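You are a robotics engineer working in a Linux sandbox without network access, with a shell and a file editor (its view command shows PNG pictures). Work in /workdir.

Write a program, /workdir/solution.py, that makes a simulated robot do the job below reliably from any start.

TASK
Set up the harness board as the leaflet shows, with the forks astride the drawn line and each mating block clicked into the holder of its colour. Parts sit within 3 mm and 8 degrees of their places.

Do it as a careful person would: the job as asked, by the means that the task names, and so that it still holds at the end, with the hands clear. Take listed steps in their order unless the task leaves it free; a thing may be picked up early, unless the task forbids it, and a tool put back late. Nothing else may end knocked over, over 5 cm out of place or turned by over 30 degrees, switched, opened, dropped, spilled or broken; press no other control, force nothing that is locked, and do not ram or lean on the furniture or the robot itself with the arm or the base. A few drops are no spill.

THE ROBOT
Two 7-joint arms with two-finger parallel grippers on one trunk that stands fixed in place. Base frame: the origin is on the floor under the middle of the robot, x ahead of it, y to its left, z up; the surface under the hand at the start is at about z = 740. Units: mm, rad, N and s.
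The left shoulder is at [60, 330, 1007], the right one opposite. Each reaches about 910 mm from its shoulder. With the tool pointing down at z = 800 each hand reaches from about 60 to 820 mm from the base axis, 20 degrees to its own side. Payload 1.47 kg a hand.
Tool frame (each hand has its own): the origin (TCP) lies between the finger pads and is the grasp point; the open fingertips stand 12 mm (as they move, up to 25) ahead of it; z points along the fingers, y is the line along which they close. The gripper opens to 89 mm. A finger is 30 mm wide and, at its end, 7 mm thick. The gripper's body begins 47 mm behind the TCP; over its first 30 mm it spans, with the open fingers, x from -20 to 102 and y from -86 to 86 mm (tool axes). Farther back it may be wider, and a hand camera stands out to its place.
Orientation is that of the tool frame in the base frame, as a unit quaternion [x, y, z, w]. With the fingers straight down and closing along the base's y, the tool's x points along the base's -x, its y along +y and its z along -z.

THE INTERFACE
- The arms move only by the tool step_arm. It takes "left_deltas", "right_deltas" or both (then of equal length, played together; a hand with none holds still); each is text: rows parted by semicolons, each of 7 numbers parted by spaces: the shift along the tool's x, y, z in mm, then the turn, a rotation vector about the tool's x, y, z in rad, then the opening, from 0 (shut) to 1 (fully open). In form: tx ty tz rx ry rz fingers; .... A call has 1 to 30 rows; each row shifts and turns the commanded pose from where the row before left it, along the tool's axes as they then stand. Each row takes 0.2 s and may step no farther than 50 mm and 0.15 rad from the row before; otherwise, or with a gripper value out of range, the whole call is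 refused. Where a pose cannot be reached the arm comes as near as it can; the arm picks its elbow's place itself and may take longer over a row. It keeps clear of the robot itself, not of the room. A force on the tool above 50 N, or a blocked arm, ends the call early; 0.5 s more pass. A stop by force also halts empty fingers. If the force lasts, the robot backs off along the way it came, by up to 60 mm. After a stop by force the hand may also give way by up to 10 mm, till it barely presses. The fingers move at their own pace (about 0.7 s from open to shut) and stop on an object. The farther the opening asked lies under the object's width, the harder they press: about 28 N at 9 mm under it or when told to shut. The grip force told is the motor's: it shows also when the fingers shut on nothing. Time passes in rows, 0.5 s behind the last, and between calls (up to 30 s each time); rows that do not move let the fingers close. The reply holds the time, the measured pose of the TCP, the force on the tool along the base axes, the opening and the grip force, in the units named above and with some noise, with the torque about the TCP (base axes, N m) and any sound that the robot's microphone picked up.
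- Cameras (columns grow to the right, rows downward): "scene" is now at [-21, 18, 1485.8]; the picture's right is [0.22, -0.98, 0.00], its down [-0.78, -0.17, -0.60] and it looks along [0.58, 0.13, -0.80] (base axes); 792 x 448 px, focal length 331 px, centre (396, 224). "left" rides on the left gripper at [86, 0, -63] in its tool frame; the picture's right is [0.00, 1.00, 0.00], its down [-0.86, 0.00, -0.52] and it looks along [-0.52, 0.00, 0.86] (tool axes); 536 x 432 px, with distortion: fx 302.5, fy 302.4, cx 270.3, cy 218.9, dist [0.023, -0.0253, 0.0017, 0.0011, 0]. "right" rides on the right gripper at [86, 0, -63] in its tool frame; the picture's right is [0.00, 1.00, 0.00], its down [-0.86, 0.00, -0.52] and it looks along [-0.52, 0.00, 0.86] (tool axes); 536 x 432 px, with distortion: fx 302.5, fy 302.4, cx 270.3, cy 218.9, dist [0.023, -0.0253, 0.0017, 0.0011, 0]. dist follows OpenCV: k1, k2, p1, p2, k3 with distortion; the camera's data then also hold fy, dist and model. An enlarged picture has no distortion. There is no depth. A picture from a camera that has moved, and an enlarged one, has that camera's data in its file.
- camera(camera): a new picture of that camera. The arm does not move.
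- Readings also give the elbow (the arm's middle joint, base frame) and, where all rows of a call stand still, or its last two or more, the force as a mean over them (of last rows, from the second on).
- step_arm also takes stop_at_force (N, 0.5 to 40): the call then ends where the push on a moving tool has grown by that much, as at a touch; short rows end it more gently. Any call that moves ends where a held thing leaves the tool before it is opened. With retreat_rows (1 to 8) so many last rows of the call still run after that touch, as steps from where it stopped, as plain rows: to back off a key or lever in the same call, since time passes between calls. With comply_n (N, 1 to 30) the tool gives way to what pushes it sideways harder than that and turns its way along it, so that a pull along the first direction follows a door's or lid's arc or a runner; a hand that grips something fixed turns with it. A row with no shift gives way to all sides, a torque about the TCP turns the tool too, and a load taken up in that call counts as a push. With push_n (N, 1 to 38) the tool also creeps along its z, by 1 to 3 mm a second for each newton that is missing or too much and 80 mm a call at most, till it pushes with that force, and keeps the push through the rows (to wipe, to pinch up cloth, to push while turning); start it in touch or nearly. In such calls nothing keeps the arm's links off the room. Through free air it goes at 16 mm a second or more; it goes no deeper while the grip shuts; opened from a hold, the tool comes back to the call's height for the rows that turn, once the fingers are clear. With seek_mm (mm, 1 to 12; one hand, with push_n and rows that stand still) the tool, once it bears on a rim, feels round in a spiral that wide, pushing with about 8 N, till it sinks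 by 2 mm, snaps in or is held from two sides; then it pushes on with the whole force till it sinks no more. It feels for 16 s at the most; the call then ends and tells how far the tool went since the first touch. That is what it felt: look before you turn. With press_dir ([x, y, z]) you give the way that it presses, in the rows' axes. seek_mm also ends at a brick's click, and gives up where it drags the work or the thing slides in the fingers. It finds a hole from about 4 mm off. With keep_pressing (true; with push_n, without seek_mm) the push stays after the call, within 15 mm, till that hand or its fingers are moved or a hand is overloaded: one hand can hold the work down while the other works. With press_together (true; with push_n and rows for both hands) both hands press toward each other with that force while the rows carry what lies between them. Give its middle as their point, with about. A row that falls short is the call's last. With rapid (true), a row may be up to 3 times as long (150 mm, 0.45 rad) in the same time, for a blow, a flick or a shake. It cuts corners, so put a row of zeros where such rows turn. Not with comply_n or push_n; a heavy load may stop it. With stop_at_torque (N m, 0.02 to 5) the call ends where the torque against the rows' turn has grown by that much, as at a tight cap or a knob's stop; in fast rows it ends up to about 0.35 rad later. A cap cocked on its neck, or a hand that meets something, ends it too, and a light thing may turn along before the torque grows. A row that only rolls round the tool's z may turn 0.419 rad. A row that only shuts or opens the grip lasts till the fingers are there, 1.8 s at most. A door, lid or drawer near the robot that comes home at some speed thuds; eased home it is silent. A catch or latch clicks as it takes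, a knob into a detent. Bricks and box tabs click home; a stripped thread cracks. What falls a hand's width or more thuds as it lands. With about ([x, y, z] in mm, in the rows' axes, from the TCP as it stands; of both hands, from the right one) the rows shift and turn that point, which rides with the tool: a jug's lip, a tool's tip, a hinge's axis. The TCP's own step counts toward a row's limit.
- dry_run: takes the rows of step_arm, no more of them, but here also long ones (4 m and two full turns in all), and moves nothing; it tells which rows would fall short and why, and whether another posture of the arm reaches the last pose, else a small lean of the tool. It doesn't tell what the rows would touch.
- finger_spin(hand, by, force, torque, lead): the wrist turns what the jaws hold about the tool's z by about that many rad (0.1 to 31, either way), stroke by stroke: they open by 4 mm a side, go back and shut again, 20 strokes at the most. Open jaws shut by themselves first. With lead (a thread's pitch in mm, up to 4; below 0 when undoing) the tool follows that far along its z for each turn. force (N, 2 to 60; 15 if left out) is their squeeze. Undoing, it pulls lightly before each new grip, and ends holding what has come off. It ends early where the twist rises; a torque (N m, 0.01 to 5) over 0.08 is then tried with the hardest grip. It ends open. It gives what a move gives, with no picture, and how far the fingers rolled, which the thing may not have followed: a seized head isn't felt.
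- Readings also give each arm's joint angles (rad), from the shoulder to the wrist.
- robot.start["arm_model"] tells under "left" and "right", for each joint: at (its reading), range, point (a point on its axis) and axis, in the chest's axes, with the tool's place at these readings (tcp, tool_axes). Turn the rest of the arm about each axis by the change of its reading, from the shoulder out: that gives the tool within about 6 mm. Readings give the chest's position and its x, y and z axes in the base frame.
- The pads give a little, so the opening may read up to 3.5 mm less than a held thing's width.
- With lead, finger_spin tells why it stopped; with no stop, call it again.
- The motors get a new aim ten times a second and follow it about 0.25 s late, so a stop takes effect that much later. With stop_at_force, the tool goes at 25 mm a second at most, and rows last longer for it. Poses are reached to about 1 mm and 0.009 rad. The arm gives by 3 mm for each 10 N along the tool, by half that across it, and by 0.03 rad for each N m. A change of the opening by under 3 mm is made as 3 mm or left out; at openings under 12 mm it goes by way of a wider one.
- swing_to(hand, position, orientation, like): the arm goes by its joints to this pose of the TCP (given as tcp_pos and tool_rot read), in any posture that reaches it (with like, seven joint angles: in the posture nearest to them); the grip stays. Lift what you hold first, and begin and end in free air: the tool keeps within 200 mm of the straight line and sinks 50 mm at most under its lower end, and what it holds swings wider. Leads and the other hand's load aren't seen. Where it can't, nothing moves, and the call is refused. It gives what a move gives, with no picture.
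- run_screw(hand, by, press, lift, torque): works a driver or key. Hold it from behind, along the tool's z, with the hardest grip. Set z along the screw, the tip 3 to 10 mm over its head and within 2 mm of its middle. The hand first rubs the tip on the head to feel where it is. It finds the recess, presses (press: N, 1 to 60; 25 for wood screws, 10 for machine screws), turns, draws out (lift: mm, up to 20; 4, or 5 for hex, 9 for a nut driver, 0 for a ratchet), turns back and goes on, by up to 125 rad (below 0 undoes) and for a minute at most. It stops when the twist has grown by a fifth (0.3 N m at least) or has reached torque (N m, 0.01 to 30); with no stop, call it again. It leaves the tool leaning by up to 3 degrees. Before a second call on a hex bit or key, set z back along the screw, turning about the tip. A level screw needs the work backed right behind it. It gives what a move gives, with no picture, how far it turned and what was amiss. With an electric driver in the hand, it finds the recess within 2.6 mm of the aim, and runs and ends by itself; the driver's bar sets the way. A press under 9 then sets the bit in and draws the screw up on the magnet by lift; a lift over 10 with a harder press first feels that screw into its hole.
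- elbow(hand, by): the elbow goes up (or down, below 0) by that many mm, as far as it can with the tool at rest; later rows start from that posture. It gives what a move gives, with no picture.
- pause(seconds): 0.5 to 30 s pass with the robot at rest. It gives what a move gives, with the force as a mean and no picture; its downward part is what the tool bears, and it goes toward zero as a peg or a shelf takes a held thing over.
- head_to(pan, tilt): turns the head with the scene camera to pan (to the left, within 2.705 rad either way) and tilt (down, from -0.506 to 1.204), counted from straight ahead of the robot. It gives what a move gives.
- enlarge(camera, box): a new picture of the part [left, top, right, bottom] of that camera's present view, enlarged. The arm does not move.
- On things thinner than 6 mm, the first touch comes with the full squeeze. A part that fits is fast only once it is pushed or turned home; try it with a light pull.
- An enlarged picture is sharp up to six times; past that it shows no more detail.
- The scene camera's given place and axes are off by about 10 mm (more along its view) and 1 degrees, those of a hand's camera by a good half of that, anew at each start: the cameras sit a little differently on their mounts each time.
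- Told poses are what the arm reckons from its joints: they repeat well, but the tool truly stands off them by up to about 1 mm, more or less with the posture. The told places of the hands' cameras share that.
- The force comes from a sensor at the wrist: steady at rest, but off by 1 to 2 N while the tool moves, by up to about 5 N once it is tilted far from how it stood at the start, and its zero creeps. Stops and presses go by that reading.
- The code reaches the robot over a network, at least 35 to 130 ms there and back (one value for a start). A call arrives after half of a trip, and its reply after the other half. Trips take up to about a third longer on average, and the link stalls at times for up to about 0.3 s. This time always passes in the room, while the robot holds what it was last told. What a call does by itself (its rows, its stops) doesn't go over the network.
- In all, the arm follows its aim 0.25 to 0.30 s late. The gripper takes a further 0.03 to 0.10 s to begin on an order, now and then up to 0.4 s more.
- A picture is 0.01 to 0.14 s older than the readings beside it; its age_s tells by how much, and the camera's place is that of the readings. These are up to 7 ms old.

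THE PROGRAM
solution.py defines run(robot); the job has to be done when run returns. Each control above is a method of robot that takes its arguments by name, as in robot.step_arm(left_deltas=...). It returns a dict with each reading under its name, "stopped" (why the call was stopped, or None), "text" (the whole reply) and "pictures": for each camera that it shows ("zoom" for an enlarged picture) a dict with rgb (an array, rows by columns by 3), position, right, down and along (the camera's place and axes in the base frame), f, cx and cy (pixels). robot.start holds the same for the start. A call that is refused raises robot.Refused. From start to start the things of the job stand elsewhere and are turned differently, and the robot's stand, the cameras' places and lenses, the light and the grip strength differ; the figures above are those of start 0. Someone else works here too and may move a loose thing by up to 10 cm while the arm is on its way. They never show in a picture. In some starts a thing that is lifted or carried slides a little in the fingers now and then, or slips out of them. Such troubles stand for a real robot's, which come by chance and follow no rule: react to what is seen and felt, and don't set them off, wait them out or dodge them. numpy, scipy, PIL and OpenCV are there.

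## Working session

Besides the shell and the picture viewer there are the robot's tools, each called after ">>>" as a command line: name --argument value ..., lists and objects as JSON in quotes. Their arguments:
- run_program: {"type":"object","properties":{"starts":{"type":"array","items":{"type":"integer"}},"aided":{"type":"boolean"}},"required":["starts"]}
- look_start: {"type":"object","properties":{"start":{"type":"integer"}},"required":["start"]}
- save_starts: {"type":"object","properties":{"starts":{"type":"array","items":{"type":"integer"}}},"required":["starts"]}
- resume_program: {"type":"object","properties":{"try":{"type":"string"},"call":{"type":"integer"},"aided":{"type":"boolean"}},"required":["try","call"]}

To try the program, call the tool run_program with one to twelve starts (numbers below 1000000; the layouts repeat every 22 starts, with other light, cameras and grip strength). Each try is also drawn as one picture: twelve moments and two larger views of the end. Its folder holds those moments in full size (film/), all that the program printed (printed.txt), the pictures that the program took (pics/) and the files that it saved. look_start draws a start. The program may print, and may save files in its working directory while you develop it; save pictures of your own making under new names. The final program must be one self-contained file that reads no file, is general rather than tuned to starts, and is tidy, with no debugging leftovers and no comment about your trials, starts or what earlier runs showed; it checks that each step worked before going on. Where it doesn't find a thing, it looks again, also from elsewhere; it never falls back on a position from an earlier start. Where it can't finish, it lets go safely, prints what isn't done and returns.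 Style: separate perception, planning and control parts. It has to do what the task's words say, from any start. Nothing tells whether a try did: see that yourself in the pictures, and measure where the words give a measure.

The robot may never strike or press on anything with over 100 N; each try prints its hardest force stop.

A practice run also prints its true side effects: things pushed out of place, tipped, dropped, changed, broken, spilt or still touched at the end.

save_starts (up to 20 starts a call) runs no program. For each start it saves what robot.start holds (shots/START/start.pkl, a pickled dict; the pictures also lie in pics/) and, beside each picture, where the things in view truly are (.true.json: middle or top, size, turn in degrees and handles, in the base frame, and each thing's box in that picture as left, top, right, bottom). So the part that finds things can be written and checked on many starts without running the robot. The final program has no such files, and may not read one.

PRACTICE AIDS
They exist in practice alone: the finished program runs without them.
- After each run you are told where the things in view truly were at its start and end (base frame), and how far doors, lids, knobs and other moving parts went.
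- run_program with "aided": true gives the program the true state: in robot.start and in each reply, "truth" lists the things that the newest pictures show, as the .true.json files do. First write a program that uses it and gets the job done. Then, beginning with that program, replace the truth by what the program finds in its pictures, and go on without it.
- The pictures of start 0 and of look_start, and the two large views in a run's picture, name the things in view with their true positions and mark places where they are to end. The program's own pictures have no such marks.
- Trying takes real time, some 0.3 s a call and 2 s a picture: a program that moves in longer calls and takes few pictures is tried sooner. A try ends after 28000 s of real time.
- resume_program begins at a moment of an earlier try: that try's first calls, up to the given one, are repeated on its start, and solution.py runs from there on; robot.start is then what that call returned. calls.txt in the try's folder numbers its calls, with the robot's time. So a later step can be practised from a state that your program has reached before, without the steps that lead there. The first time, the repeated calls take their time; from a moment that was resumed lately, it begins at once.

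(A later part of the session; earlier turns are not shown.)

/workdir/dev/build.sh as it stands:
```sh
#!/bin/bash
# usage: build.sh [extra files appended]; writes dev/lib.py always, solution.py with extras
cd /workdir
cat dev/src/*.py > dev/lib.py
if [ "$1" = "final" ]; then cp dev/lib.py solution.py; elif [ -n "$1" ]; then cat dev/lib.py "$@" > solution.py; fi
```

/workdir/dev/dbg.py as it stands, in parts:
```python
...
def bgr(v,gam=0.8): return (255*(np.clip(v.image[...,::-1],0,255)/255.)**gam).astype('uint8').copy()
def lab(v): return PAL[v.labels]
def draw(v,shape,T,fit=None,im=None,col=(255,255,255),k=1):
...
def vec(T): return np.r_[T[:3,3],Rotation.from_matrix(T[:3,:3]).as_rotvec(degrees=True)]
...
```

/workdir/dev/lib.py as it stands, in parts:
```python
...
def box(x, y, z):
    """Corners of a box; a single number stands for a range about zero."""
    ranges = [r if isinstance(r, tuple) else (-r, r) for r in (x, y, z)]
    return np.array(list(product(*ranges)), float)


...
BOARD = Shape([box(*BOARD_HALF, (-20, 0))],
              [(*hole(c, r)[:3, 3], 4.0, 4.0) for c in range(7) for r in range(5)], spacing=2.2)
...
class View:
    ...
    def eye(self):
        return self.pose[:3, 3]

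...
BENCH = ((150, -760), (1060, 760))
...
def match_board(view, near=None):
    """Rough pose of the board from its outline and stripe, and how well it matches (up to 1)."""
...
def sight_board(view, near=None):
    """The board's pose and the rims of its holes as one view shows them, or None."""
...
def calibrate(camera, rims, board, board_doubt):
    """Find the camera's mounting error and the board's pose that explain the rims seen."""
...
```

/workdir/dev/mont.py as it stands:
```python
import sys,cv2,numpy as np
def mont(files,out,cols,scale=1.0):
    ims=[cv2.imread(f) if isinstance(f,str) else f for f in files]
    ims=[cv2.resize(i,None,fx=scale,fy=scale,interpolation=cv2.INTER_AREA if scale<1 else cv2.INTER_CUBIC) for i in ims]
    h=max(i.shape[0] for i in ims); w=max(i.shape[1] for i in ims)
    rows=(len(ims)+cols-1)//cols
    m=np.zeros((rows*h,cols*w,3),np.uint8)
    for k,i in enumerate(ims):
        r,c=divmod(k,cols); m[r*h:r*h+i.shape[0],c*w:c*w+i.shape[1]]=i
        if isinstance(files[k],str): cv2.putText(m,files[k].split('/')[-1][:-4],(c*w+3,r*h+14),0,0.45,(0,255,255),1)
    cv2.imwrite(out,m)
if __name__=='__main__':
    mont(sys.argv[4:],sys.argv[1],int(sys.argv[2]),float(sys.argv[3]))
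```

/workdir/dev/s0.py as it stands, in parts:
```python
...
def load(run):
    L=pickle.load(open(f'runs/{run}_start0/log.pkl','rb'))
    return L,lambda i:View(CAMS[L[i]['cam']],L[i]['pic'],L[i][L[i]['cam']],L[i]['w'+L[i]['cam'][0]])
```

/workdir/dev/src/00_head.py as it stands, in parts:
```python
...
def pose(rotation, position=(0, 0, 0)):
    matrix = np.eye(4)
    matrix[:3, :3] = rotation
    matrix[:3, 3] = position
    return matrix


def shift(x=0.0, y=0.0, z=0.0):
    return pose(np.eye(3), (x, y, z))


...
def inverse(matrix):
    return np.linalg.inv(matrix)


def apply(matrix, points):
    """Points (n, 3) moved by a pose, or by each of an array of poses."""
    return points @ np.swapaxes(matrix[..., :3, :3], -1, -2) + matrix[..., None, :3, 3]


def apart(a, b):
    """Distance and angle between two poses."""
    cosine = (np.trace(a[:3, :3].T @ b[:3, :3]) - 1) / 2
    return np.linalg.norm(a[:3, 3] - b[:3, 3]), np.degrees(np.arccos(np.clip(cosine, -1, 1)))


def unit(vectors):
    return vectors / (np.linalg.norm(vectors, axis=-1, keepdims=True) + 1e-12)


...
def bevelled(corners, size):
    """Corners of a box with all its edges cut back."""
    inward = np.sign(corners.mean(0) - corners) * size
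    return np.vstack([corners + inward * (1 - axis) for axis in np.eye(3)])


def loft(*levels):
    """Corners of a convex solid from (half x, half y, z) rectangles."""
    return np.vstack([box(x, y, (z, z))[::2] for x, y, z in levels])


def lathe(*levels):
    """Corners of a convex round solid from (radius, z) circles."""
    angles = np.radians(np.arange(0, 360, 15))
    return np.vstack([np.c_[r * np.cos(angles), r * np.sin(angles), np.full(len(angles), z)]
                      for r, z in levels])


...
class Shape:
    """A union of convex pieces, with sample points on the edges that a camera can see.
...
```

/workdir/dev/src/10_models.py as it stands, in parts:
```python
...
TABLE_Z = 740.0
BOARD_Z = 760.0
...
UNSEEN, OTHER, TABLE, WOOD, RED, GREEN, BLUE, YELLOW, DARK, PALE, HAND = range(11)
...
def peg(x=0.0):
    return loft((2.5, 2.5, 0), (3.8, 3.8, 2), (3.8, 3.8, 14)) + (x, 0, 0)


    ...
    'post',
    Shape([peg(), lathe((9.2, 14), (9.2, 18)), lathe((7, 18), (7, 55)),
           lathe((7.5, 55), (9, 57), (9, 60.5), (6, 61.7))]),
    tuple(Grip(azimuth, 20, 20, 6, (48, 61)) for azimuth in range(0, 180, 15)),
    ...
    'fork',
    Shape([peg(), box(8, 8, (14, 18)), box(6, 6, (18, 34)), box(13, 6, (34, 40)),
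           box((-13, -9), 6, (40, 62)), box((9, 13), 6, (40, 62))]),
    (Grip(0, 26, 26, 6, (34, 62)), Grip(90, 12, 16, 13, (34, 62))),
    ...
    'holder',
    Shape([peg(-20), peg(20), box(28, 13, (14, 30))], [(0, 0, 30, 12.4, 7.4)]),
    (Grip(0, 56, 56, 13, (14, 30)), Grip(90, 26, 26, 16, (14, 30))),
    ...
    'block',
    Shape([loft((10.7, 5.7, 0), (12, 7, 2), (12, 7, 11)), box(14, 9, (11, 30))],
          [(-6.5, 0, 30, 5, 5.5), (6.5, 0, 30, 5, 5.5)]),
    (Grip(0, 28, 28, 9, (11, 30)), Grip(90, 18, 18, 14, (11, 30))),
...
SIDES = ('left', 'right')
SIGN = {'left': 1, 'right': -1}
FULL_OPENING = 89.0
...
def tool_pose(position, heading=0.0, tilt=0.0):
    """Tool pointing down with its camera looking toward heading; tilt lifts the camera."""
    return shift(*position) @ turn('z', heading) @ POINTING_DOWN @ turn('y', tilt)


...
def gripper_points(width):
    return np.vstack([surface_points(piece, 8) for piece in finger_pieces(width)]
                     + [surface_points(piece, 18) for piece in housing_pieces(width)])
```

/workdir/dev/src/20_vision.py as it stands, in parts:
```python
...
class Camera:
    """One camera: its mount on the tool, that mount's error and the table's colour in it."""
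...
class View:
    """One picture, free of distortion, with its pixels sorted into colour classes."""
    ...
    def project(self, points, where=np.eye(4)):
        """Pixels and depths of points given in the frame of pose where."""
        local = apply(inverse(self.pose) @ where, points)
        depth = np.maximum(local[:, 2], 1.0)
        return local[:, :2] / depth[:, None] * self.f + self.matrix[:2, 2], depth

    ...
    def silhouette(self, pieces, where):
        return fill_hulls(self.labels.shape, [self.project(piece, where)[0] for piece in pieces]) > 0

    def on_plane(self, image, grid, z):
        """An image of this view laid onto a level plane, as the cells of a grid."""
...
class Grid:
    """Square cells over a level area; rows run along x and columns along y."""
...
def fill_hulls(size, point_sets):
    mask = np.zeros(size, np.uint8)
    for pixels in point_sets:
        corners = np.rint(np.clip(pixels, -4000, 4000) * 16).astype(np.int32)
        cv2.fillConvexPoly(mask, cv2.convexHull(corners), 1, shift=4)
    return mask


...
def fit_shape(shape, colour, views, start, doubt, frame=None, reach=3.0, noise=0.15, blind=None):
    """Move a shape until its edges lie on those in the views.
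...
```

View /workdir/dev/a.png

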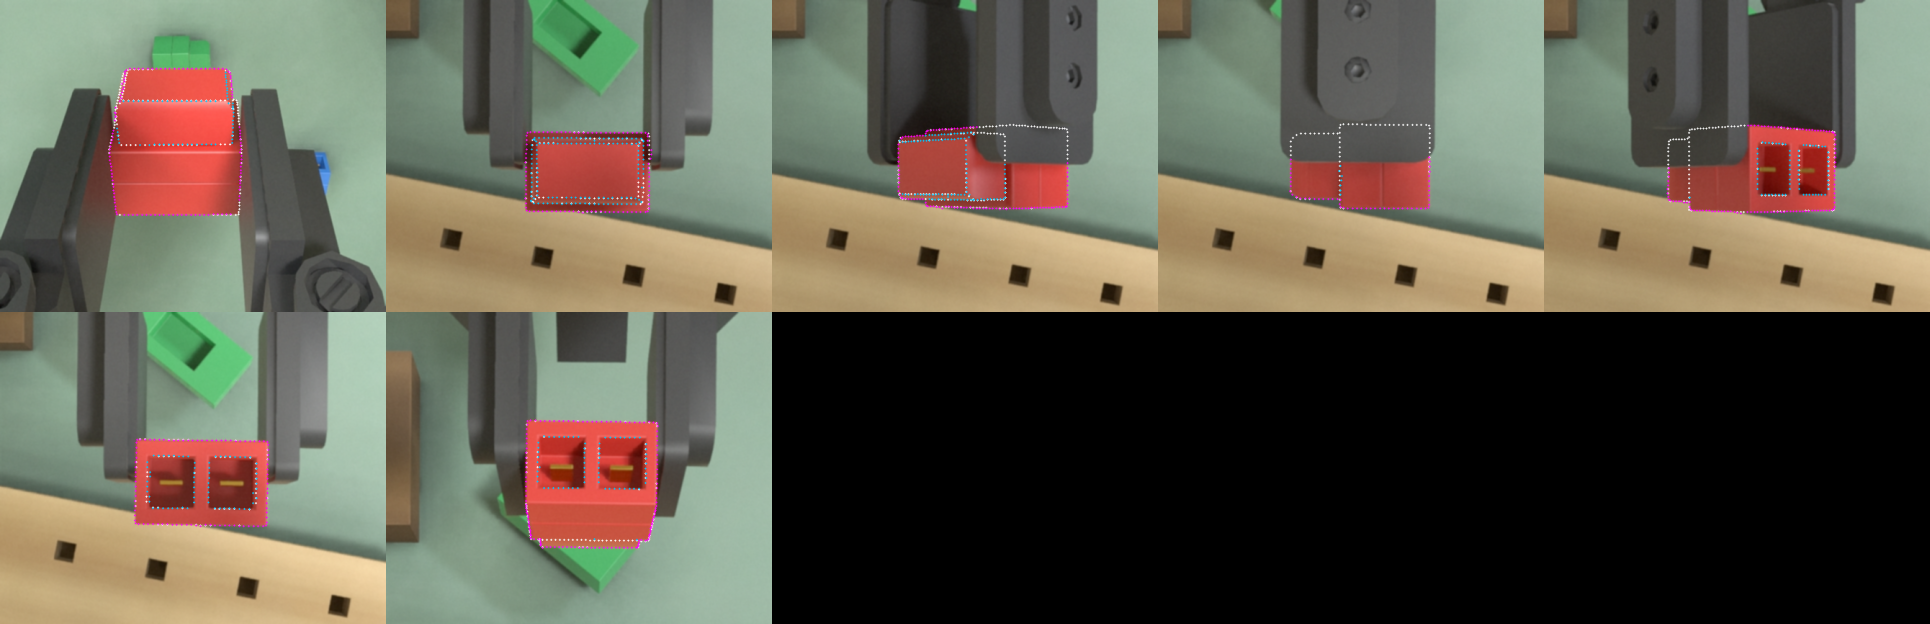

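```bash
cd /workdir && python3 - <<'E'
p='dev/src/10_models.py';s=open(p).read()
s=s.replace("loft((2.5, 2.5, 0), (3.8, 3.8, 2), (3.8, 3.8, 14))","loft((2.45, 2.45, 0), (3.82, 3.82, 2.2), (3.82, 3.82, 14))")
s=s.replace('''    Shape([peg(), lathe((9.2, 14), (9.2, 18)), lathe((7, 18), (7, 55)),
           lathe((7.5, 55), (9, 57), (9, 60.5), (6, 61.7))]),''','''    Shape([peg(), lathe((9.5, 14), (9.5, 18)), lathe((7, 18), (7, 55)),
           lathe((7, 55), (9.15, 57), (9.15, 60.8), (6, 61.8))]),''')
s=s.replace('''    Shape([peg(), box(8, 8, (14, 18)), box(6, 6, (18, 34)), box(13, 6, (34, 40)),
           box((-13, -9), 6, (40, 62)), box((9, 13), 6, (40, 62))]),''','''    Shape([peg()] + [bevelled(piece, 0.55) for piece in (
        box(8, 8, (14, 18)), box(6, 6, (16, 36)), box(13, 6, (34, 40)),
        box((-12.9, -9.1), 6, (38, 62)), box((9.1, 12.9), 6, (38, 62)))]),''')
s=s.replace("box(28, 13, (14, 30))], [(0, 0, 30, 12.4, 7.4)]","box(27.9, 12.9, (14, 29.9))], [(0, 0, 29.9, 12.35, 7.3)]")
s=s.replace('''    Shape([loft((10.7, 5.7, 0), (12, 7, 2), (12, 7, 11)), box(14, 9, (11, 30))],
          [(-6.5, 0, 30, 5, 5.5), (6.5, 0, 30, 5, 5.5)]),''','''    Shape([loft((10.8, 5.8, 0), (12, 7, 1.8), (12, 7, 11)), box(13.8, 8.85, (10.9, 29.9))],
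          [(x, 0, 29.9, 5, 5.5) for x in (-6.5, 6.5)]),''')
open(p,'w').write(s)
E
cat > dev/src/15_kin.py <<'E'


SHOULDER = {side: np.array([60.0, 330.0 * SIGN[side], 1007.0]) for side in SIDES}
MIRROR = {'left': np.array([-1, 1, -1, 1, -1, 1, -1]), 'right': np.ones(7)}
JOINT_LOW = np.array([-3.054, -2.024, -3.054, -0.052, -3.054, -1.658, -3.054])
JOINT_HIGH = np.array([3.054, 2.059, 3.054, 3.159, 3.054, 3.106, 3.054])
UPPER_ARM = np.array([52.5, 0, 293.0])
FOREARM = np.array([-77.5, 0, 342.5])
WRIST_TO_TOOL = np.array([-76.0, 0, 246.8])


def forward(side, joints):
    """Tool poses, elbows and wrists for an array of joint angles."""
    q = np.atleast_2d(joints) * MIRROR[side]
    upper = Rotation.from_euler('ZYZ', q[:, :3])
    fore = upper * Rotation.from_euler('Y', q[:, 3:4])
    hand = fore * Rotation.from_euler('ZY', q[:, 4:6])
    elbow = SHOULDER[side] + upper.apply(UPPER_ARM)
    wrist = elbow + fore.apply(FOREARM)
    tools = np.tile(np.eye(4), (len(q), 1, 1))
    tools[:, :3, :3] = (hand * Rotation.from_euler('Z', q[:, 6:] + np.pi)).as_matrix()
    tools[:, :3, 3] = wrist + hand.apply(WRIST_TO_TOOL)
    return tools, elbow, wrist


def solve_arm(side, tools, spins):
    """Joint angles (tools, postures, 7) for given angles of the last joint; NaN where none.

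    Also returns the cosine of the elbow's swivel away from straight up.
    """
    def dot(a, b):
        return np.einsum('...c,...c->...', a, b)

    x, y, z, position = (tools[:, None, :3, column] for column in range(4))
    spins = np.tile(spins, 2)
    branch = np.repeat([1.0, -1.0], len(spins) // 2)
    cos, sin = np.cos(spins)[:, None], np.sin(spins)[:, None]
    hand_x, hand_y = sin * y - cos * x, -sin * x - cos * y
    wrist = position - SHOULDER[side] - WRIST_TO_TOOL[0] * hand_x - WRIST_TO_TOOL[2] * z
    upper, fore = np.linalg.norm(UPPER_ARM), np.linalg.norm(FOREARM)
    straight = np.arctan2(*UPPER_ARM[::2]) - np.arctan2(*FOREARM[::2])
    with np.errstate(invalid='ignore', divide='ignore'):
        q4 = straight + np.arccos((dot(wrist, wrist) - upper ** 2 - fore ** 2) / (2 * upper * fore))
        lead = np.arctan2(UPPER_ARM[0] + FOREARM[0] * np.cos(q4) + FOREARM[2] * np.sin(q4),
                          UPPER_ARM[2] - FOREARM[0] * np.sin(q4) + FOREARM[2] * np.cos(q4))
        line = unit(wrist)
        share = dot(line, hand_y)
        across = unit(hand_y - share[..., None] * line)
        k = -share / np.tan(q4 - lead) / np.sqrt(1 - share ** 2)
        down = k[..., None] * across + (branch * np.sqrt(1 - k ** 2))[..., None] * np.cross(line, across)
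    hinge = np.cross(line, down)
    upper_x = np.cos(lead)[..., None] * down + np.sin(lead)[..., None] * line
    upper_z = np.cos(lead)[..., None] * line - np.sin(lead)[..., None] * down
    fore_x = np.cos(q4)[..., None] * upper_x - np.sin(q4)[..., None] * upper_z
    fore_z = np.sin(q4)[..., None] * upper_x + np.cos(q4)[..., None] * upper_z
    flip = np.sign(-upper_x[..., 2])
    joints = np.stack([
        np.arctan2(flip * upper_z[..., 1], flip * upper_z[..., 0]),
        flip * np.arccos(np.clip(upper_z[..., 2], -1, 1)),
        np.arctan2(flip * hinge[..., 2], -flip * upper_x[..., 2]),
        q4,
        np.arctan2(-dot(fore_x, hand_y), dot(hinge, hand_y)),
        np.arctan2(-dot(fore_z, hand_x), dot(fore_z, z)),
        np.broadcast_to(spins, q4.shape)], -1)
    return joints * MIRROR[side], -down[..., 2] / np.sqrt(1 - line[..., 2] ** 2)
E
cat > dev/src/26_map.py <<'E'


# ======================================================================
# Perception: what else stands on the bench
# ======================================================================

MAP = Grid(*BENCH, 2.0)
CEILING = 1100.0
WOOD_TOP = BOARD_Z + 1
NO_SIGHT, FOREIGN, TO_WOOD, TO_TABLE = range(4)


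def ray_ends(view, parts):
    """For each pixel, what its ray ends on. Prints on a leaflet don't pass for wood or table."""
    ends = np.where(np.isin(view.labels, (UNSEEN, HAND)), NO_SIGHT, FOREIGN).astype(np.uint8)
    table = (view.labels == TABLE).astype(np.uint8)
    _, regions, stats, _ = cv2.connectedComponentsWithStats(cv2.morphologyEx(table, cv2.MORPH_OPEN, np.ones((2, 2))))
    table = ((stats[:, cv2.CC_STAT_AREA] > 120)[regions] & (regions > 0)).astype(np.uint8)
    wood = np.isin(view.labels, (WOOD, RED)).astype(np.uint8)
    count, regions = cv2.connectedComponents(cv2.morphologyEx(wood, cv2.MORPH_CLOSE, np.ones((5, 5))))
    ring = cv2.dilate(regions.astype(np.float32), np.ones((7, 7))).astype(int) * (regions == 0)
    on_table = np.bincount(ring.ravel(), table.ravel(), count) > 0.3 * np.bincount(ring.ravel(), minlength=count)
    ends[on_table[regions] & (regions > 0)] = TO_WOOD
    for part in parts:
        covered = view.silhouette(part.kind.shape.pieces, part.pose).astype(np.uint8)
        spread = 3 + 2 * int(3 * view.f / np.linalg.norm(view.eye - part.pose[:3, 3]))
        ends[cv2.dilate(covered, np.ones((spread, spread))) > 0] = NO_SIGHT
    ends[table > 0] = TO_TABLE
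    return ends


def map_heights(views, parts=()):
    """An upper bound on the height of everything but the given parts, and where bare table is.

    Space that a view sees through to the table or to a wooden top is empty.
    """
    ends = [ray_ends(view, parts) for view in views]
    flat = np.array([view.on_plane(end, MAP, TABLE_Z) for view, end in zip(views, ends)])
    bare = (flat == TO_TABLE).any(0)
    outline = fill_hulls(MAP.size, [np.argwhere(cv2.erode(bare.astype(np.uint8), np.ones((15, 15))))[:, ::-1]])
    on_table = cv2.dilate(outline, np.ones((11, 11))) > 0
    under_parts = np.zeros(MAP.size, np.uint8)
    for part in parts:
        under_parts |= fill_hulls(MAP.size, [MAP.pixels(apply(part.pose, part.kind.shape.corners))])
    under_parts = cv2.dilate(under_parts, np.ones((9, 9))) > 0
    bare |= under_parts & ~(flat == TO_WOOD).any(0)
    heights = np.where(bare, TABLE_Z, CEILING).astype(np.float32)
    for z in np.r_[np.arange(TABLE_Z + 5, WOOD_TOP - 3, 5), np.arange(WOOD_TOP, 810, 6), np.arange(815, CEILING, 20)]:
        needed = TO_WOOD if z >= WOOD_TOP else TO_TABLE
        empty = np.any([view.on_plane(end, MAP, z) >= needed for view, end in zip(views, ends)], axis=0)
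        heights[empty & (heights > z)] = z
    heights[under_parts] = np.minimum(heights[under_parts], WOOD_TOP)
    heights = cv2.morphologyEx(cv2.medianBlur(heights, 3), cv2.MORPH_CLOSE, np.ones((3, 3)))
    far_edge = np.where(on_table.any(0), MAP.size[0] - on_table[::-1].argmax(0), MAP.size[0])
    before_wall = np.arange(MAP.size[0])[:, None] < far_edge - 10
    heights[~on_table & before_wall] = TABLE_Z + 10
    return heights, on_table
E
cat > dev/src/40_space.py <<'E'


# ======================================================================
# Planning: free space, postures and routes
# ======================================================================

class Space:
    """Sideways distance to the nearest obstacle, for points at any height."""
    LEVELS = np.r_[np.arange(TABLE_Z, 830, 2), np.arange(830, CEILING + 1, 15)]

    def __init__(self, heights, solids=()):
        self.heights = heights.copy()
        for shape, where in solids:
            for piece in shape.pieces:
                corners = apply(where, piece)
                covered = fill_hulls(MAP.size, [MAP.pixels(corners)]) > 0
                self.heights[covered] = np.maximum(self.heights[covered], corners[:, 2].max())
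        layers, count = [np.zeros(MAP.size, np.uint8)], -1
        for z in self.LEVELS:
            free = (self.heights <= z).astype(np.uint8)
            if free.sum() == count:
                layers.append(layers[-1])
                continue
            count = free.sum()
            distance = cv2.distanceTransform(free, cv2.DIST_L2, 5) * MAP.cell
            layers.append(np.clip(distance - MAP.cell / 2, 0, 250).astype(np.uint8))
        self.layers = np.array(layers)
        self.layer_at = np.searchsorted(self.LEVELS, TABLE_Z - 1 + np.arange(CEILING - TABLE_Z + 3), 'right')

    def room(self, points, headroom=0.0):
        """Distance from each point to anything that reaches within headroom of its height."""
        height = (points[..., 2] - (headroom + TABLE_Z - 1)).astype(np.int32)
        return self.layers[(self.layer_at[np.clip(height, 0, len(self.layer_at) - 1)], *MAP.index(points))]

    def clearance(self, poses, points, headroom):
        """Least room around a cloud of points, at each of the poses."""
        poses, points = poses.astype(np.float32), points.astype(np.float32)
        return np.concatenate([self.room(apply(poses[i:i + 400], points), headroom).min(1)
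                               for i in range(0, len(poses), 400)] + [np.zeros(0)])

    def arm_is_clear(self, elbows, wrists):
        forearm = elbows[:, None] + np.linspace(0, 1, 6)[:, None] * (wrists - elbows)[:, None]
        return self.room(forearm, 70).min(1) > 60


def strain(joints, swivel):
    """How awkward postures are: 0 is easy, inf is out of the question."""
    margin = np.minimum(joints - JOINT_LOW, JOINT_HIGH - joints)
    q1, q3, q4, q5, q6 = (joints[..., i] for i in (0, 2, 3, 4, 5))
    cost = (2.5 * (1 - swivel) + 0.15 * q5 ** 2 + 0.05 * (q1 ** 2 + q3 ** 2)
            + (np.clip(0.4 - margin, 0, None) ** 2).sum(-1) * 15
            + np.clip(1.25 - q4, 0, None) ** 2 * 6 + np.clip(q4 - 2.5, 0, None) ** 2 * 15
            + np.clip(0.3 - q6, 0, None) ** 2 + np.clip(q6 - 2.0, 0, None) ** 2 * 5)
    allowed = ((margin.min(-1) > 0.12) & (swivel > -0.1) & (q4 > 0.72) & (q4 < 2.85)
               & (np.abs(q5) < 2.3) & (q6 > -0.9) & (q6 < 2.5))
    return np.where(allowed, cost, np.inf)


def best_postures(side, tools, space, like=None, samples=72):
    """The easiest posture for each tool pose (near like, if given) and its cost."""
    spins = np.linspace(JOINT_LOW[6] + 0.125, JOINT_HIGH[6] - 0.125, samples)
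    postures, costs = np.zeros((len(tools), 7)), np.full(len(tools), np.inf)
    wrists = tools[:, :3, 3] - WRIST_TO_TOOL[2] * tools[:, :3, 2]
    within = np.flatnonzero(np.linalg.norm(wrists - SHOULDER[side], axis=1) < 720)
    for index in np.array_split(within, len(within) // 300 + 1) if len(within) else ():
        joints, swivel = solve_arm(side, tools[index], spins)
        cost = strain(joints, swivel)
        liking = 0 if like is None else np.nan_to_num(3 * ((joints - like) ** 2).sum(-1))
        best = (np.arange(len(index)), (cost + liking).argmin(1))
        postures[index], costs[index] = joints[best], cost[best]
    found = np.flatnonzero(np.isfinite(costs))
    if len(found):
        costs[found[~space.arm_is_clear(*forward(side, postures[found])[1:])]] = np.inf
    return postures, costs


def posture_for(side, tool, space, like=None):
    postures, costs = best_postures(side, tool[None], space, like, samples=360)
    return postures[0] if np.isfinite(costs[0]) else None


def plan_route(side, start, goal, cloud, space):
    """Postures to pass on the way from start to goal, in a detour over the obstacles if need be."""
    def drawn_in(joints, share):
        wrist = forward(side, joints)[2][0] - SHOULDER[side]
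        bearing = np.arctan2(wrist[1], wrist[0]) * MIRROR[side][0]
        return joints + share * (np.array([bearing, -0.55, 0, 2.1, 0, 1.6, joints[6]]) - joints)

    def margin(route):
        path = np.vstack([np.linspace(a, b, int(np.abs(b - a).max() / 0.035) + 2)
                          for a, b in zip(route, route[1:])])
        tools, elbows, wrists = forward(side, path)
        away = np.minimum(*(np.abs(path - end).max(1) for end in (start, goal)))
        wanted = np.clip(2 + 80 * away, 0, 18)
        blocked = ~space.arm_is_clear(elbows, wrists) & (away > 0.1)
        return (space.clearance(tools, cloud, 10) - wanted - 30 * blocked).min()

    routes = [[start, goal]]
    for share, inset in ((0.12, 0.3), (0.25, 0.2), (0.25, 0.0), (0.5, 0.1), (0.5, 0.0), (1.0, 0.0)):
        vias = [drawn_in(start + t * (goal - start), share) for t in (inset, 1 - inset)]
        routes.append([start, *vias, goal])
    margins = []
    for route in routes:
        margins.append(margin(route))
        if margins[-1] >= 0:
            return route
    return routes[int(np.argmax(margins))] if max(margins) > -8 else None


def in_hops(side, route):
    """A route cut into hops so short that the tool stays near a straight line in each."""
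    hops = []
    for a, b in zip(route, route[1:]):
        for count in range(1, 12):
            tools = forward(side, np.linspace(a, b, 2 * count + 1))[0][:, :3, 3]
            bulge = np.linalg.norm(tools[1::2] - (tools[:-1:2] + tools[2::2]) / 2, axis=1).max()
            if bulge < 45 and (np.abs(b - a) / count < (1.1, 1.1, 1.1, 1.1, 1.1, 1.1, 2.6)).all():
                break
        hops += list(np.linspace(a, b, count + 1)[1:])
    return hops


def plan_viewpoint(side, mount, target, distance, heading, tilt, space, width=FULL_OPENING):
    """A tool pose from which the hand's camera looks at target about as wished, or None."""
    tools, wishes = [], []
    for swing, lift, farther in product((0, 25, -25, 50, -50), (0, 15, -15, 30), (0, 50, 110)):
        tool = tool_pose((0, 0, 0), heading + swing, tilt + lift)
        spot = apply(tool @ mount, np.array([[0, -0.12, 1]]) * (distance + farther))[0]
        tools.append(shift(*(target - spot)) @ tool)
        wishes.append(abs(swing) / 25 + abs(lift) / 20 + farther / 40)
    tools = np.array(tools)
    costs = best_postures(side, tools, space)[1] + wishes
    costs[space.clearance(tools, gripper_points(round(width)), 25) < 25] = np.inf
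    return tools[costs.argmin()] if np.isfinite(costs.min()) else None


def bearing(side, point):
    """Heading from a shoulder to a point."""
    x, y = point[:2] - SHOULDER[side][:2]
    return np.degrees(np.arctan2(y, x))
E
cat > dev/src/60_control.py <<'E'


# ======================================================================
# Control: the arms and the cameras
# ======================================================================

class Setback(Exception):
    """A step didn't work out; the job looks again and carries on."""


class Head:
    SIZE = (792, 448)

    def __init__(self, robot):
        self.robot = robot
        self.camera = Camera('scene')
        self.wide = None

    def turn_to(self, pan, tilt):
        self.robot.head_to(pan=pan, tilt=tilt)

    def look(self):
        self.wide = View(self.camera, self.robot.camera(camera='scene')['pictures']['scene'])
        return self.wide

    def look_closely(self, points):
        """An enlarged picture of the region around some points."""
        frame = framing(self.wide.project(points)[0], self.SIZE)
        return View(self.camera, self.robot.enlarge(camera='scene', box=frame)['pictures']['zoom'])


def framing(pixels, size):
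    """The box with the picture's proportions that holds these pixels, at most six times enlarged."""
    size = np.array(size, float)
    low, high = np.clip(pixels.min(0), 0, size), np.clip(pixels.max(0), 0, size)
    half = size * np.clip(((high - low) / size).max(), 1 / 6, 1) / 2
    centre = np.clip((low + high) / 2, half, size - half)
    return [int(round(v)) for v in np.r_[centre - half, centre + half]]


class Arm:
    SIZE = (536, 432)

    def __init__(self, robot, side):
        self.robot, self.side = robot, side
        self.camera = Camera(side)
        self.opening = FULL_OPENING
        self._read(robot.start)
        self.wide = View(self.camera, robot.start['pictures'][side], self.tool, self.width)

    def _read(self, reply):
        side = self.side
        self.tool = pose(Rotation.from_quat(reply[f'{side}_tool_rot']).as_matrix(), reply[f'{side}_tcp_pos'])
        self.joints = np.array(reply[f'{side}_joint angles'], float)
        self.width = reply[f'{side}_width']
        self.force = np.array(reply[f'{side}_wrist_force'], float)
        return reply

    def look(self):
        reply = self._read(self.robot.camera(camera=self.side))
        self.wide = View(self.camera, reply['pictures'][self.side], self.tool, self.width)
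        return self.wide

    def look_closely(self, points):
        """An enlarged picture of the region around some points."""
        local = apply(inverse(self.tool @ self.camera.mount @ self.camera.correction), points)
        pixels = local[:, :2] / local[:, 2:] * self.wide.f + self.wide.matrix[:2, 2]
        reply = self._read(self.robot.enlarge(camera=self.side, box=framing(pixels, self.SIZE)))
        return View(self.camera, reply['pictures']['zoom'], self.tool, self.width)

    def _play(self, rows, **options):
        """Run rows of shifts and turns; tells whether they were stopped."""
        lines = [' '.join(f'{v:.5f}' for v in (*row, self.opening / FULL_OPENING)) for row in rows]
        for first in range(0, len(lines), 30):
            text = {f'{self.side}_deltas': ';'.join(lines[first:first + 30])}
            if self._read(self.robot.step_arm(**text, **options))['stopped']:
                return True
        return False

    def _rows_to(self, target, step):
        change = inverse(self.tool) @ target
        spin = Rotation.from_matrix(change[:3, :3]).as_rotvec()
        count = int(max(1, np.ceil(np.linalg.norm(change[:3, 3]) / step), np.ceil(np.linalg.norm(spin) / 0.1)))
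        return [np.r_[Rotation.from_rotvec(-spin * i / count).apply(change[:3, 3]), spin] / count
                for i in range(count)]

    def move(self, target, step=25.0, **options):
        """Go in a straight line; tells whether something stopped the move."""
        return self._play(self._rows_to(target, step), **options)

    def set_opening(self, width):
        self.opening = float(np.clip(width, 0, FULL_OPENING))
        self._play([np.zeros(6)])

    def swing(self, joints, tool=None):
        """Go by the joints to a nearby posture."""
        tool = forward(self.side, joints)[0][0] if tool is None else tool
        try:
            reply = self.robot.swing_to(hand=self.side, position=tool[:3, 3].tolist(), like=joints.tolist(),
                                        orientation=Rotation.from_matrix(tool[:3, :3]).as_quat().tolist())
        except self.robot.Refused as refusal:
            raise Setback(f'the {self.side} arm cannot get there ({refusal})') from None
        return bool(self._read(reply)['stopped'])

    def travel(self, target, space, like=None, load=np.zeros((0, 3))):
        """Go to a tool pose around the obstacles; load holds the points of a carried part."""
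        goal = posture_for(self.side, target, space, like)
        cloud = np.vstack([gripper_points(round(self.width)), load])
        route = None if goal is None else plan_route(self.side, self.joints, goal, cloud, space)
        if route is None:
            raise Setback(f'the {self.side} arm has no free way')
        hops = in_hops(self.side, route)
        for joints in hops:
            if self.swing(joints, target if joints is hops[-1] else None):
                raise Setback(f'the {self.side} arm was stopped on its way')
        distance, angle = apart(self.tool, target)
        if distance > 8 or angle > 4:
            raise Setback(f'the {self.side} arm fell short')
E
cat > dev/rec.py <<'E'


# ---------------- development wrapper (not part of the final program) ----------------
import pickle as _pk, time as _tm, traceback as _tb
np.set_printoptions(precision=2, suppress=True, linewidth=170)
class _Rec:
    def __init__(s, robot):
        s._r = robot; s.start = robot.start; s.Refused = robot.Refused; s.log = [('start', {}, s._strip(robot.start))]; s.t = 0
    def _strip(s, r):
        r = dict(r)
        if r.get('pictures'):
            r['pictures'] = {k: {**v, 'rgb': cv2.imencode('.png', np.ascontiguousarray(v['rgb']), [cv2.IMWRITE_PNG_COMPRESSION, 1])[1].tobytes()} for k, v in r['pictures'].items()}
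        return r
    def __getattr__(s, name):
        def call(**kw):
            t = _tm.time()
            try: r = getattr(s._r, name)(**kw)
            except s.Refused as e:
                s.log.append((name, kw, str(e))); raise
            s.t += _tm.time() - t
            s.log.append((name, kw, s._strip(r))); return r
        return call
_run = run
def run(robot):
    rec = _Rec(robot); t = _tm.time()
    globals()['REC'] = rec
    try: _run(rec)
    except Exception: print(_tb.format_exc()[-1500:])
    finally:
        _pk.dump(rec.log, open('rec.pkl', 'wb'))
        print('calls', len(rec.log), 'real', round(_tm.time() - t), 'in robot', round(rec.t))
E
cat > dev/e6.py <<'E'


def run(robot):
    head = Head(robot); arms = {s: Arm(robot, s) for s in SIDES}
    space = Space(np.full(MAP.size, 900, np.float32))
    park = {s: tool_pose((230, 520 * SIGN[s], 1080), 60 * SIGN[s] * 0) for s in SIDES}
    for s in SIDES: arms[s].travel(park[s], space)
    head.turn_to(0.0, 0.92)
    wide = head.look()
    rough, share = match_board(wide)
    v = head.look_closely(apply(rough, box(190, 150, 0)))
    board, rims = sight_board(v, rough)
    calibrate(head.camera, [rims], board, (0.1,) * 6) if False else None
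    views = [wide] + [head.look_closely(box((250, 950), y, (740, 800))) for y in ((-620, 20), (-20, 620))]
    heights, on_table = map_heights(views)
    space = Space(heights)
    centre = rough[:3, 3]
    for s in SIDES:
        arm = arms[s]; g = SIGN[s]; b = bearing(s, centre)
        wishes = [(np.array([450., 300 * g, 740]), 430, -10 * g, 10), (np.array([760., 330 * g, 740]), 400, 20 * g, 10),
                  (np.array([620., 330 * g, 740]), 420, 80 * g, 5),
                  (centre, 260, b + 70 * g, 10), (centre, 300, b, -5), (centre, 260, b - 70 * g, 10), (centre, 280, b - 130 * g, 25),
                  (np.array([600., 280 * g, 740]), 420, -90 * g, 5)]
        for target, distance, heading, tilt in wishes:
            tool = plan_viewpoint(s, arm.camera.mount, target, distance, heading, tilt, space)
            if tool is None: print('no viewpoint', s, target, heading); continue
            try: arm.travel(tool, space)
            except Setback as e: print(e, target, heading); continue
            arm.look()
        arm.travel(park[s], space)
E
dev/build.sh dev/e6.py dev/rec.py; cat > dev/t7.py <<'E'
from dbg import *
rng=np.random.default_rng(0)
s=pickle.load(open('shots/3/start.pkl','rb'))
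for h in SIDES: print(vec(forward(h,s[h+'_joint angles'])[0][0]),s[h+'_tcp_pos'])
t=time.time();space=Space(np.full(MAP.size,740,np.float32));print(time.time()-t)
T=np.array([tool_pose((rng.uniform(250,850),rng.uniform(-300,500),800),rng.uniform(-180,180),rng.uniform(-30,60)) for _ in range(3000)])
t=time.time();q,c=best_postures('left',T,space);print(time.time()-t,np.isfinite(c).mean())
ok=np.isfinite(c);print(abs(forward('left',q[ok])[0]-T[ok]).max())
t=time.time();space.clearance(T,gripper_points(30),2);print(time.time()-t)
for r in (250,350,450,550,650,700,750,800,850):
  for tilt in (0,-20,30,65):
    T=np.array([tool_pose((60+r,330,790),h,tilt) for h in range(-180,180,30)]);print(r,tilt,best_postures('left',T,space)[1].round(1))
s=pickle.load(open('shots/0/start.pkl','rb'));v=View(Camera('scene'),s['pictures']['scene'])
t=time.time();H,on=map_heights([v]);print(time.time()-t)
E
python3 dev/t7.py
```

```text
[485.48  88.75 986.97  -0.06 179.86  -0.11] [485.1, 89.2, 986.7]
[ 420.94 -192.43 1045.09    0.09  179.94   -0.02] [421.0, -192.4, 1045.0]
0.04766058921813965
0.1780228614807129 0.6783333333333333
1.3029614365223097e-07
0.20638155937194824
250 0 [2.6 2.5 2.5 2.6 2.5 2.5 2.6 2.5 2.5 2.6 2.5 2.5]
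250 -20 [0.7 0.9 1.6 2.7 2.2 inf inf inf 2.2 2.7 1.6 0.9]
250 30 [inf inf 2.3 2.2 0.7 0.5 0.6 0.5 0.7 2.2 2.3 inf]
250 65 [inf inf 2.3 0.6 0.3 0.3 0.6 0.3 0.3 0.6 2.3 inf]
350 0 [0.5 0.5 0.5 0.5 0.5 0.5 0.8 0.5 0.5 0.5 0.5 0.5]
350 -20 [0.  0.  0.  0.4 1.  1.2 1.2 1.2 1.  0.4 0.  0. ]
350 30 [1.9 1.5 1.1 0.1 0.  0.1 0.6 0.1 0.  0.1 1.1 1.5]
350 65 [inf 3.2 1.2 0.2 0.1 0.2 0.7 0.2 0.1 0.2 1.2 3.2]
450 0 [0.  0.  0.  0.  0.  0.  0.4 0.  0.  0.  0.  0. ]
450 -20 [0.  0.  0.  0.  0.1 0.1 0.2 0.1 0.1 0.  0.  0. ]
450 30 [0.8 0.4 0.2 0.1 0.  0.1 0.7 0.1 0.  0.1 0.2 0.4]
450 65 [inf 1.5 0.5 0.2 0.1 0.4 inf 0.4 0.1 0.2 0.5 1.5]
550 0 [0.  0.  0.  0.  0.  0.  0.5 0.  0.  0.  0.  0. ]
550 -20 [0.  0.  0.  0.  0.  0.  0.1 0.  0.  0.  0.  0. ]
550 30 [0.2 0.2 0.1 0.1 0.  0.1 1.4 0.1 0.  0.1 0.1 0.2]
550 65 [inf 0.9 0.5 0.2 1.7 inf inf inf 1.7 0.2 0.5 0.9]
650 0 [0.  0.  0.  0.  0.  0.  0.9 0.  0.  0.  0.  0. ]
650 -20 [inf inf 0.5 0.  0.  0.  0.2 0.  0.  0.  0.5 inf]
650 30 [0.1 0.1 0.1 0.1 inf inf inf inf inf 0.1 0.1 0.1]
650 65 [inf 0.7 0.3 0.8 inf inf inf inf inf 0.8 0.3 0.7]
700 0 [0.6 0.5 0.5 0.6 0.5 0.5 2.2 0.5 0.5 0.6 0.5 0.5]
700 -20 [inf inf inf 0.8 0.  0.  0.4 0.  0.  0.8 inf inf]
700 30 [0.  0.1 0.1 1.3 inf inf inf inf inf 1.3 0.1 0.1]
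700 65 [1.3 0.7 0.3 inf inf inf inf inf inf inf 0.3 0.7]
750 0 [inf inf inf inf inf inf inf inf inf inf inf inf]
750 -20 [inf inf inf inf 1.3 0.1 0.7 0.1 1.3 inf inf inf]
750 30 [0.  0.  0.6 inf inf inf inf inf inf inf 0.6 0. ]
750 65 [1.  0.6 0.4 inf inf inf inf inf inf inf 0.4 0.6]
800 0 [inf inf inf inf inf inf inf inf inf inf inf inf]
800 -20 [inf inf inf inf inf inf inf inf inf inf inf inf]
800 30 [0.2 0.7 inf inf inf inf inf inf inf inf inf 0.7]
800 65 [0.7 0.6 inf inf inf inf inf inf inf inf inf 0.6]
850 0 [inf inf inf inf inf inf inf inf inf inf inf inf]
850 -20 [inf inf inf inf inf inf inf inf inf inf inf inf]
850 30 [inf inf inf inf inf inf inf inf inf inf inf inf]
850 65 [0.8 1.7 inf inf inf inf inf inf inf inf inf 1.7]
0.06065249443054199/workdir/dev/lib.py:805: RuntimeWarning: overflow encountered in multiply
  distance = cv2.distanceTransform(free, cv2.DIST_L2, 5) * MAP.cell
```

```bash
cd /workdir && python3 - <<'E'
p='dev/src/40_space.py';s=open(p).read()
s=s.replace('''            distance = cv2.distanceTransform(free, cv2.DIST_L2, 5) * MAP.cell
            layers.append(np.clip(distance - MAP.cell / 2, 0, 250).astype(np.uint8))''','''            cells = np.minimum(cv2.distanceTransform(free, cv2.DIST_L2, 5), 120)
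            layers.append((np.maximum(cells - 0.5, 0) * MAP.cell).astype(np.uint8))''')
open(p,'w').write(s)
E
dev/build.sh dev/e6.py dev/rec.py
```

```text
(no output)
```

>>> run_program --starts '[22,39]' --aided true

```text
start 22: the program ran to its end; ended at 19 s after 11 calls; force stops 0; side effects: none; picture: runs/012_start22/film.png
truly, at the start (base frame, mm): harness board middle [524.0, 71.0, 750.0], turned 169.0 degrees; wire fork middle [714.0, 413.0, 771.0], turned 70.0 degrees; wire fork middle [461.0, 428.0, 771.0], turned 162.0 degrees; wire fork middle [636.0, 433.0, 771.0], turned 2.0 degrees; wire fork middle [332.0, 281.0, 771.0], turned 0.0 degrees; wire fork middle [771.0, 409.0, 771.0], turned 12.0 degrees; corner post middle [441.0, 281.0, 770.0], turned -82.0 degrees; corner post middle [890.0, 388.0, 770.0], turned 47.0 degrees; corner post middle [746.0, 234.0, 770.0], turned -166.0 degrees; corner post middle [508.0, 266.0, 770.0], turned -112.0 degrees; green holder middle [458.0, -100.0, 755.0], turned 141.0 degrees; red holder middle [846.0, -183.0, 755.0], turned -164.0 degrees; blue holder middle [782.0, -173.0, 755.0], turned 98.0 degrees; green mating block middle [626.0, -302.0, 749.0], turned -32.0 degrees; red mating block middle [557.0, -250.0, 749.0], turned 56.0 degrees; blue mating block middle [738.0, -289.0, 749.0], turned -126.0 degrees
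truly, at the end (base frame, mm): harness board middle [524.0, 71.0, 750.0], turned 169.0 degrees; wire fork middle [714.0, 413.0, 771.0], turned 70.0 degrees; wire fork middle [461.0, 428.0, 771.0], turned 162.0 degrees; wire fork middle [636.0, 433.0, 771.0], turned 2.0 degrees; wire fork middle [332.0, 281.0, 771.0], turned 0.0 degrees; wire fork middle [771.0, 409.0, 771.0], turned 12.0 degrees; corner post middle [441.0, 281.0, 770.0], turned -82.0 degrees; corner post middle [890.0, 388.0, 770.0], turned 47.0 degrees; corner post middle [746.0, 234.0, 770.0], turned -166.0 degrees; corner post middle [508.0, 266.0, 770.0], turned -112.0 degrees; green holder middle [458.0, -100.0, 755.0], turned 141.0 degrees; red holder middle [846.0, -183.0, 755.0], turned -164.0 degrees; blue holder middle [782.0, -173.0, 755.0], turned 98.0 degrees; green mating block middle [626.0, -302.0, 749.0], turned -32.0 degrees; red mating block middle [557.0, -250.0, 749.0], turned 56.0 degrees; blue mating block middle [738.0, -289.0, 749.0], turned -126.0 degrees
Traceback (most recent call last):
  File "solution.py", line 1095, in run
    try: _run(rec)
         ~~~~^^^^^
  File "solution.py", line 1067, in run
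    arm.look()
    ~~~~~~~~^^
  File "solution.py", line 980, in look
    reply = self._read(self.robot.camera(camera=self.side))
  File "solution.py", line 973, in _read
    self.tool = pose(Rotation.from_quat(reply[f'{side}_tool_rot']).as_matrix(), reply[f'{side}_tcp_pos'])
                                        ~~~~~^^^^^^^^^^^^^^^^^^^^
KeyError: 'left_tool_rot'

calls 12 real 19 in robot 18

start 39: the program ran to its end; ended at 17 s after 8 calls; force stops 0; side effects: none; picture: runs/012_start39/film.png
truly, at the start (base frame, mm): harness board middle [687.0, 90.0, 750.0], turned -90.0 degrees; wire fork middle [464.0, 332.0, 771.0], turned -69.0 degrees; wire fork middle [865.0, 432.0, 771.0], turned 157.0 degrees; wire fork middle [471.0, 226.0, 771.0], turned 129.0 degrees; wire fork middle [745.0, 443.0, 771.0], turned 15.0 degrees; wire fork middle [541.0, 398.0, 771.0], turned -114.0 degrees; corner post middle [713.0, 403.0, 750.0], turned 3.0 degrees; corner post middle [552.0, 216.0, 770.0], turned 39.0 degrees; corner post middle [845.0, 343.0, 770.0], turned 7.0 degrees; corner post middle [830.0, 112.0, 770.0], turned -91.0 degrees; green holder middle [500.0, 141.0, 755.0], turned 174.0 degrees; red holder middle [720.0, -233.0, 755.0], turned 12.0 degrees; blue holder middle [516.0, 28.0, 755.0], turned 145.0 degrees; green mating block middle [526.0, -87.0, 749.0], turned -131.0 degrees; red mating block middle [552.0, -282.0, 749.0], turned 36.0 degrees; blue mating block middle [459.0, -126.0, 749.0], turned -31.0 degrees
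truly, at the end (base frame, mm): harness board middle [687.0, 90.0, 750.0], turned -90.0 degrees; wire fork middle [464.0, 332.0, 771.0], turned -69.0 degrees; wire fork middle [865.0, 432.0, 771.0], turned 157.0 degrees; wire fork middle [471.0, 226.0, 771.0], turned 129.0 degrees; wire fork middle [745.0, 443.0, 771.0], turned 15.0 degrees; wire fork middle [541.0, 398.0, 771.0], turned -114.0 degrees; corner post middle [713.0, 403.0, 750.0], turned 3.0 degrees; corner post middle [552.0, 216.0, 770.0], turned 39.0 degrees; corner post middle [845.0, 343.0, 770.0], turned 7.0 degrees; corner post middle [830.0, 112.0, 770.0], turned -91.0 degrees; green holder middle [500.0, 141.0, 755.0], turned 174.0 degrees; red holder middle [720.0, -233.0, 755.0], turned 12.0 degrees; blue holder middle [516.0, 28.0, 755.0], turned 145.0 degrees; green mating block middle [526.0, -87.0, 749.0], turned -131.0 degrees; red mating block middle [552.0, -282.0, 749.0], turned 36.0 degrees; blue mating block middle [459.0, -126.0, 749.0], turned -31.0 degrees
Traceback (most recent call last):
  File "solution.py", line 1095, in run
    try: _run(rec)
         ~~~~^^^^^
  File "solution.py", line 1050, in run
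    board, rims = sight_board(v, rough)
    ^^^^^^^^^^^
TypeError: cannot unpack non-iterable NoneType object

calls 9 real 15 in robot 15
```

```bash
cd /workdir && wc -l dev/src/* && cat >> dev/dbg.py <<'E'
def load_rec(d):
    L=pickle.load(open(d+'/rec.pkl','rb'))
    for n,kw,r in L:
        if isinstance(r,dict) and r.get('pictures'):
            for p in r['pictures'].values(): p['rgb']=cv2.imdecode(np.frombuffer(p['rgb'],np.uint8),1)
    return L
E
cat > dev/t8.py <<'E'
from dbg import *
L=load_rec('runs/012_start22')
for n,kw,r in L: print(n,{k:v for k,v in kw.items()},list(r) if n in('camera','enlarge') else r.get('clock'))
print(L[-1][2]['text'][:600])
L=load_rec('runs/012_start39');C=Camera('scene')
w=View(C,L[-2][2]['pictures']['scene']);v=View(C,L[-1][2]['pictures']['zoom'])
rough,sh=match_board(w);print(vec(rough),sh);r2,sh=match_board(v,rough);print(vec(r2),sh)
f=fit_shape(BOARD, WOOD, [v], r2, (10, 10, 12, 2, 2, 3), reach=9, noise=0.3);print(vec(f.pose),f.support)
mont([bgr(w),draw(v,BOARD,f.pose,f),lab(v),draw(v,BOARD,r2)],'dev/a.png',2)
E
python3 dev/t8.py
```

```text
  141 dev/src/00_head.py
  164 dev/src/10_models.py
   65 dev/src/15_kin.py
  284 dev/src/20_vision.py
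   69 dev/src/22_board.py
   57 dev/src/26_map.py
  140 dev/src/40_space.py
  118 dev/src/60_control.py
 1038 total
start {} 0.0
swing_to {'hand': 'left', 'position': [376.00013977843054, 454.2519914475438, 1064.6083695969846], 'like': [0.27129148264402114, -0.5741602933385996, -0.5395151494101553, 2.207986208446298, -0.18269972558267467, 1.4233737846144676, -0.19787465181058517], 'orientation': [0.9985692700991924, -0.01298176004018317, 0.01983034530750775, 0.04793374724356641]} 3.8
swing_to {'hand': 'left', 'position': [230.0, 520.0, 1080.0], 'like': [-0.7964170347119577, -0.7643205866771992, -0.028030298820310797, 2.350972416892596, -0.019399451165349354, 1.5547475692289352, 2.3252506963788298], 'orientation': [0.0, 1.0, 0.0, 6.123233995736766e-17]} 7.4
swing_to {'hand': 'right', 'position': [403.8619712018385, -387.34841053806537, 1077.144904747721], 'like': [-0.08220851735597823, -0.4406602933385994, -0.07251514941015574, 2.148486208446298, -0.016699725582674893, 1.4333737846144676, -0.1478746518105849], 'orientation': [0.9999734613153589, 0.0011797891431534755, 0.0007684009085741674, -0.007148029280990566]} 11.0
swing_to {'hand': 'right', 'position': [230.0, -520.0, 1080.0], 'like': [-0.7964170347119566, -0.7643205866771988, -0.028030298820311484, 2.350972416892596, -0.019399451165349788, 1.554747569228935, 2.32525069637883], 'orientation': [0.0, 1.0, 0.0, 6.123233995736766e-17]} 14.6
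head_to {'pan': 0.0, 'tilt': 0.92} 15.7
camera {'camera': 'scene'} ['stopped', 'text', 'taken', 'truth', 'pictures']
enlarge {'camera': 'scene', 'box': [254, 179, 466, 299]} ['stopped', 'text', '3.73 times; it has an f, cx and cy of its own', 'truth', 'pictures']
enlarge {'camera': 'scene', 'box': [356, 129, 690, 318]} ['stopped', 'text', '2.37 times; it has an f, cx and cy of its own', 'truth', 'pictures']
enlarge {'camera': 'scene', 'box': [101, 129, 435, 318]} ['stopped', 'text', '2.37 times; it has an f, cx and cy of its own', 'truth', 'pictures']
swing_to {'hand': 'left', 'position': [416.36373314344974, 306.22236396304965, 1082.0001081265086], 'like': [-1.0179320387868007, -0.452946071092747, 0.8600335040331589, 1.9440240063143284, 0.2695825397348277, 1.6690384116927985, 2.7331894150417826], 'orientation': [0.08682408883346515, 0.992403876506104, 0.007596123493895963, -0.0868240888334651]} 18.5
camera {'camera': 'left'} ['stopped', 'text', 'taken', 'truth', 'pictures']
taken
[650.  85. 760.  -0.  -0. -90.] 0.7718675
[650.  82. 760.  -0.  -0. -90.] 0.74747473
[674.04  89.7  737.8    2.49  -9.36 -91.52] 0.32857142857142846
```

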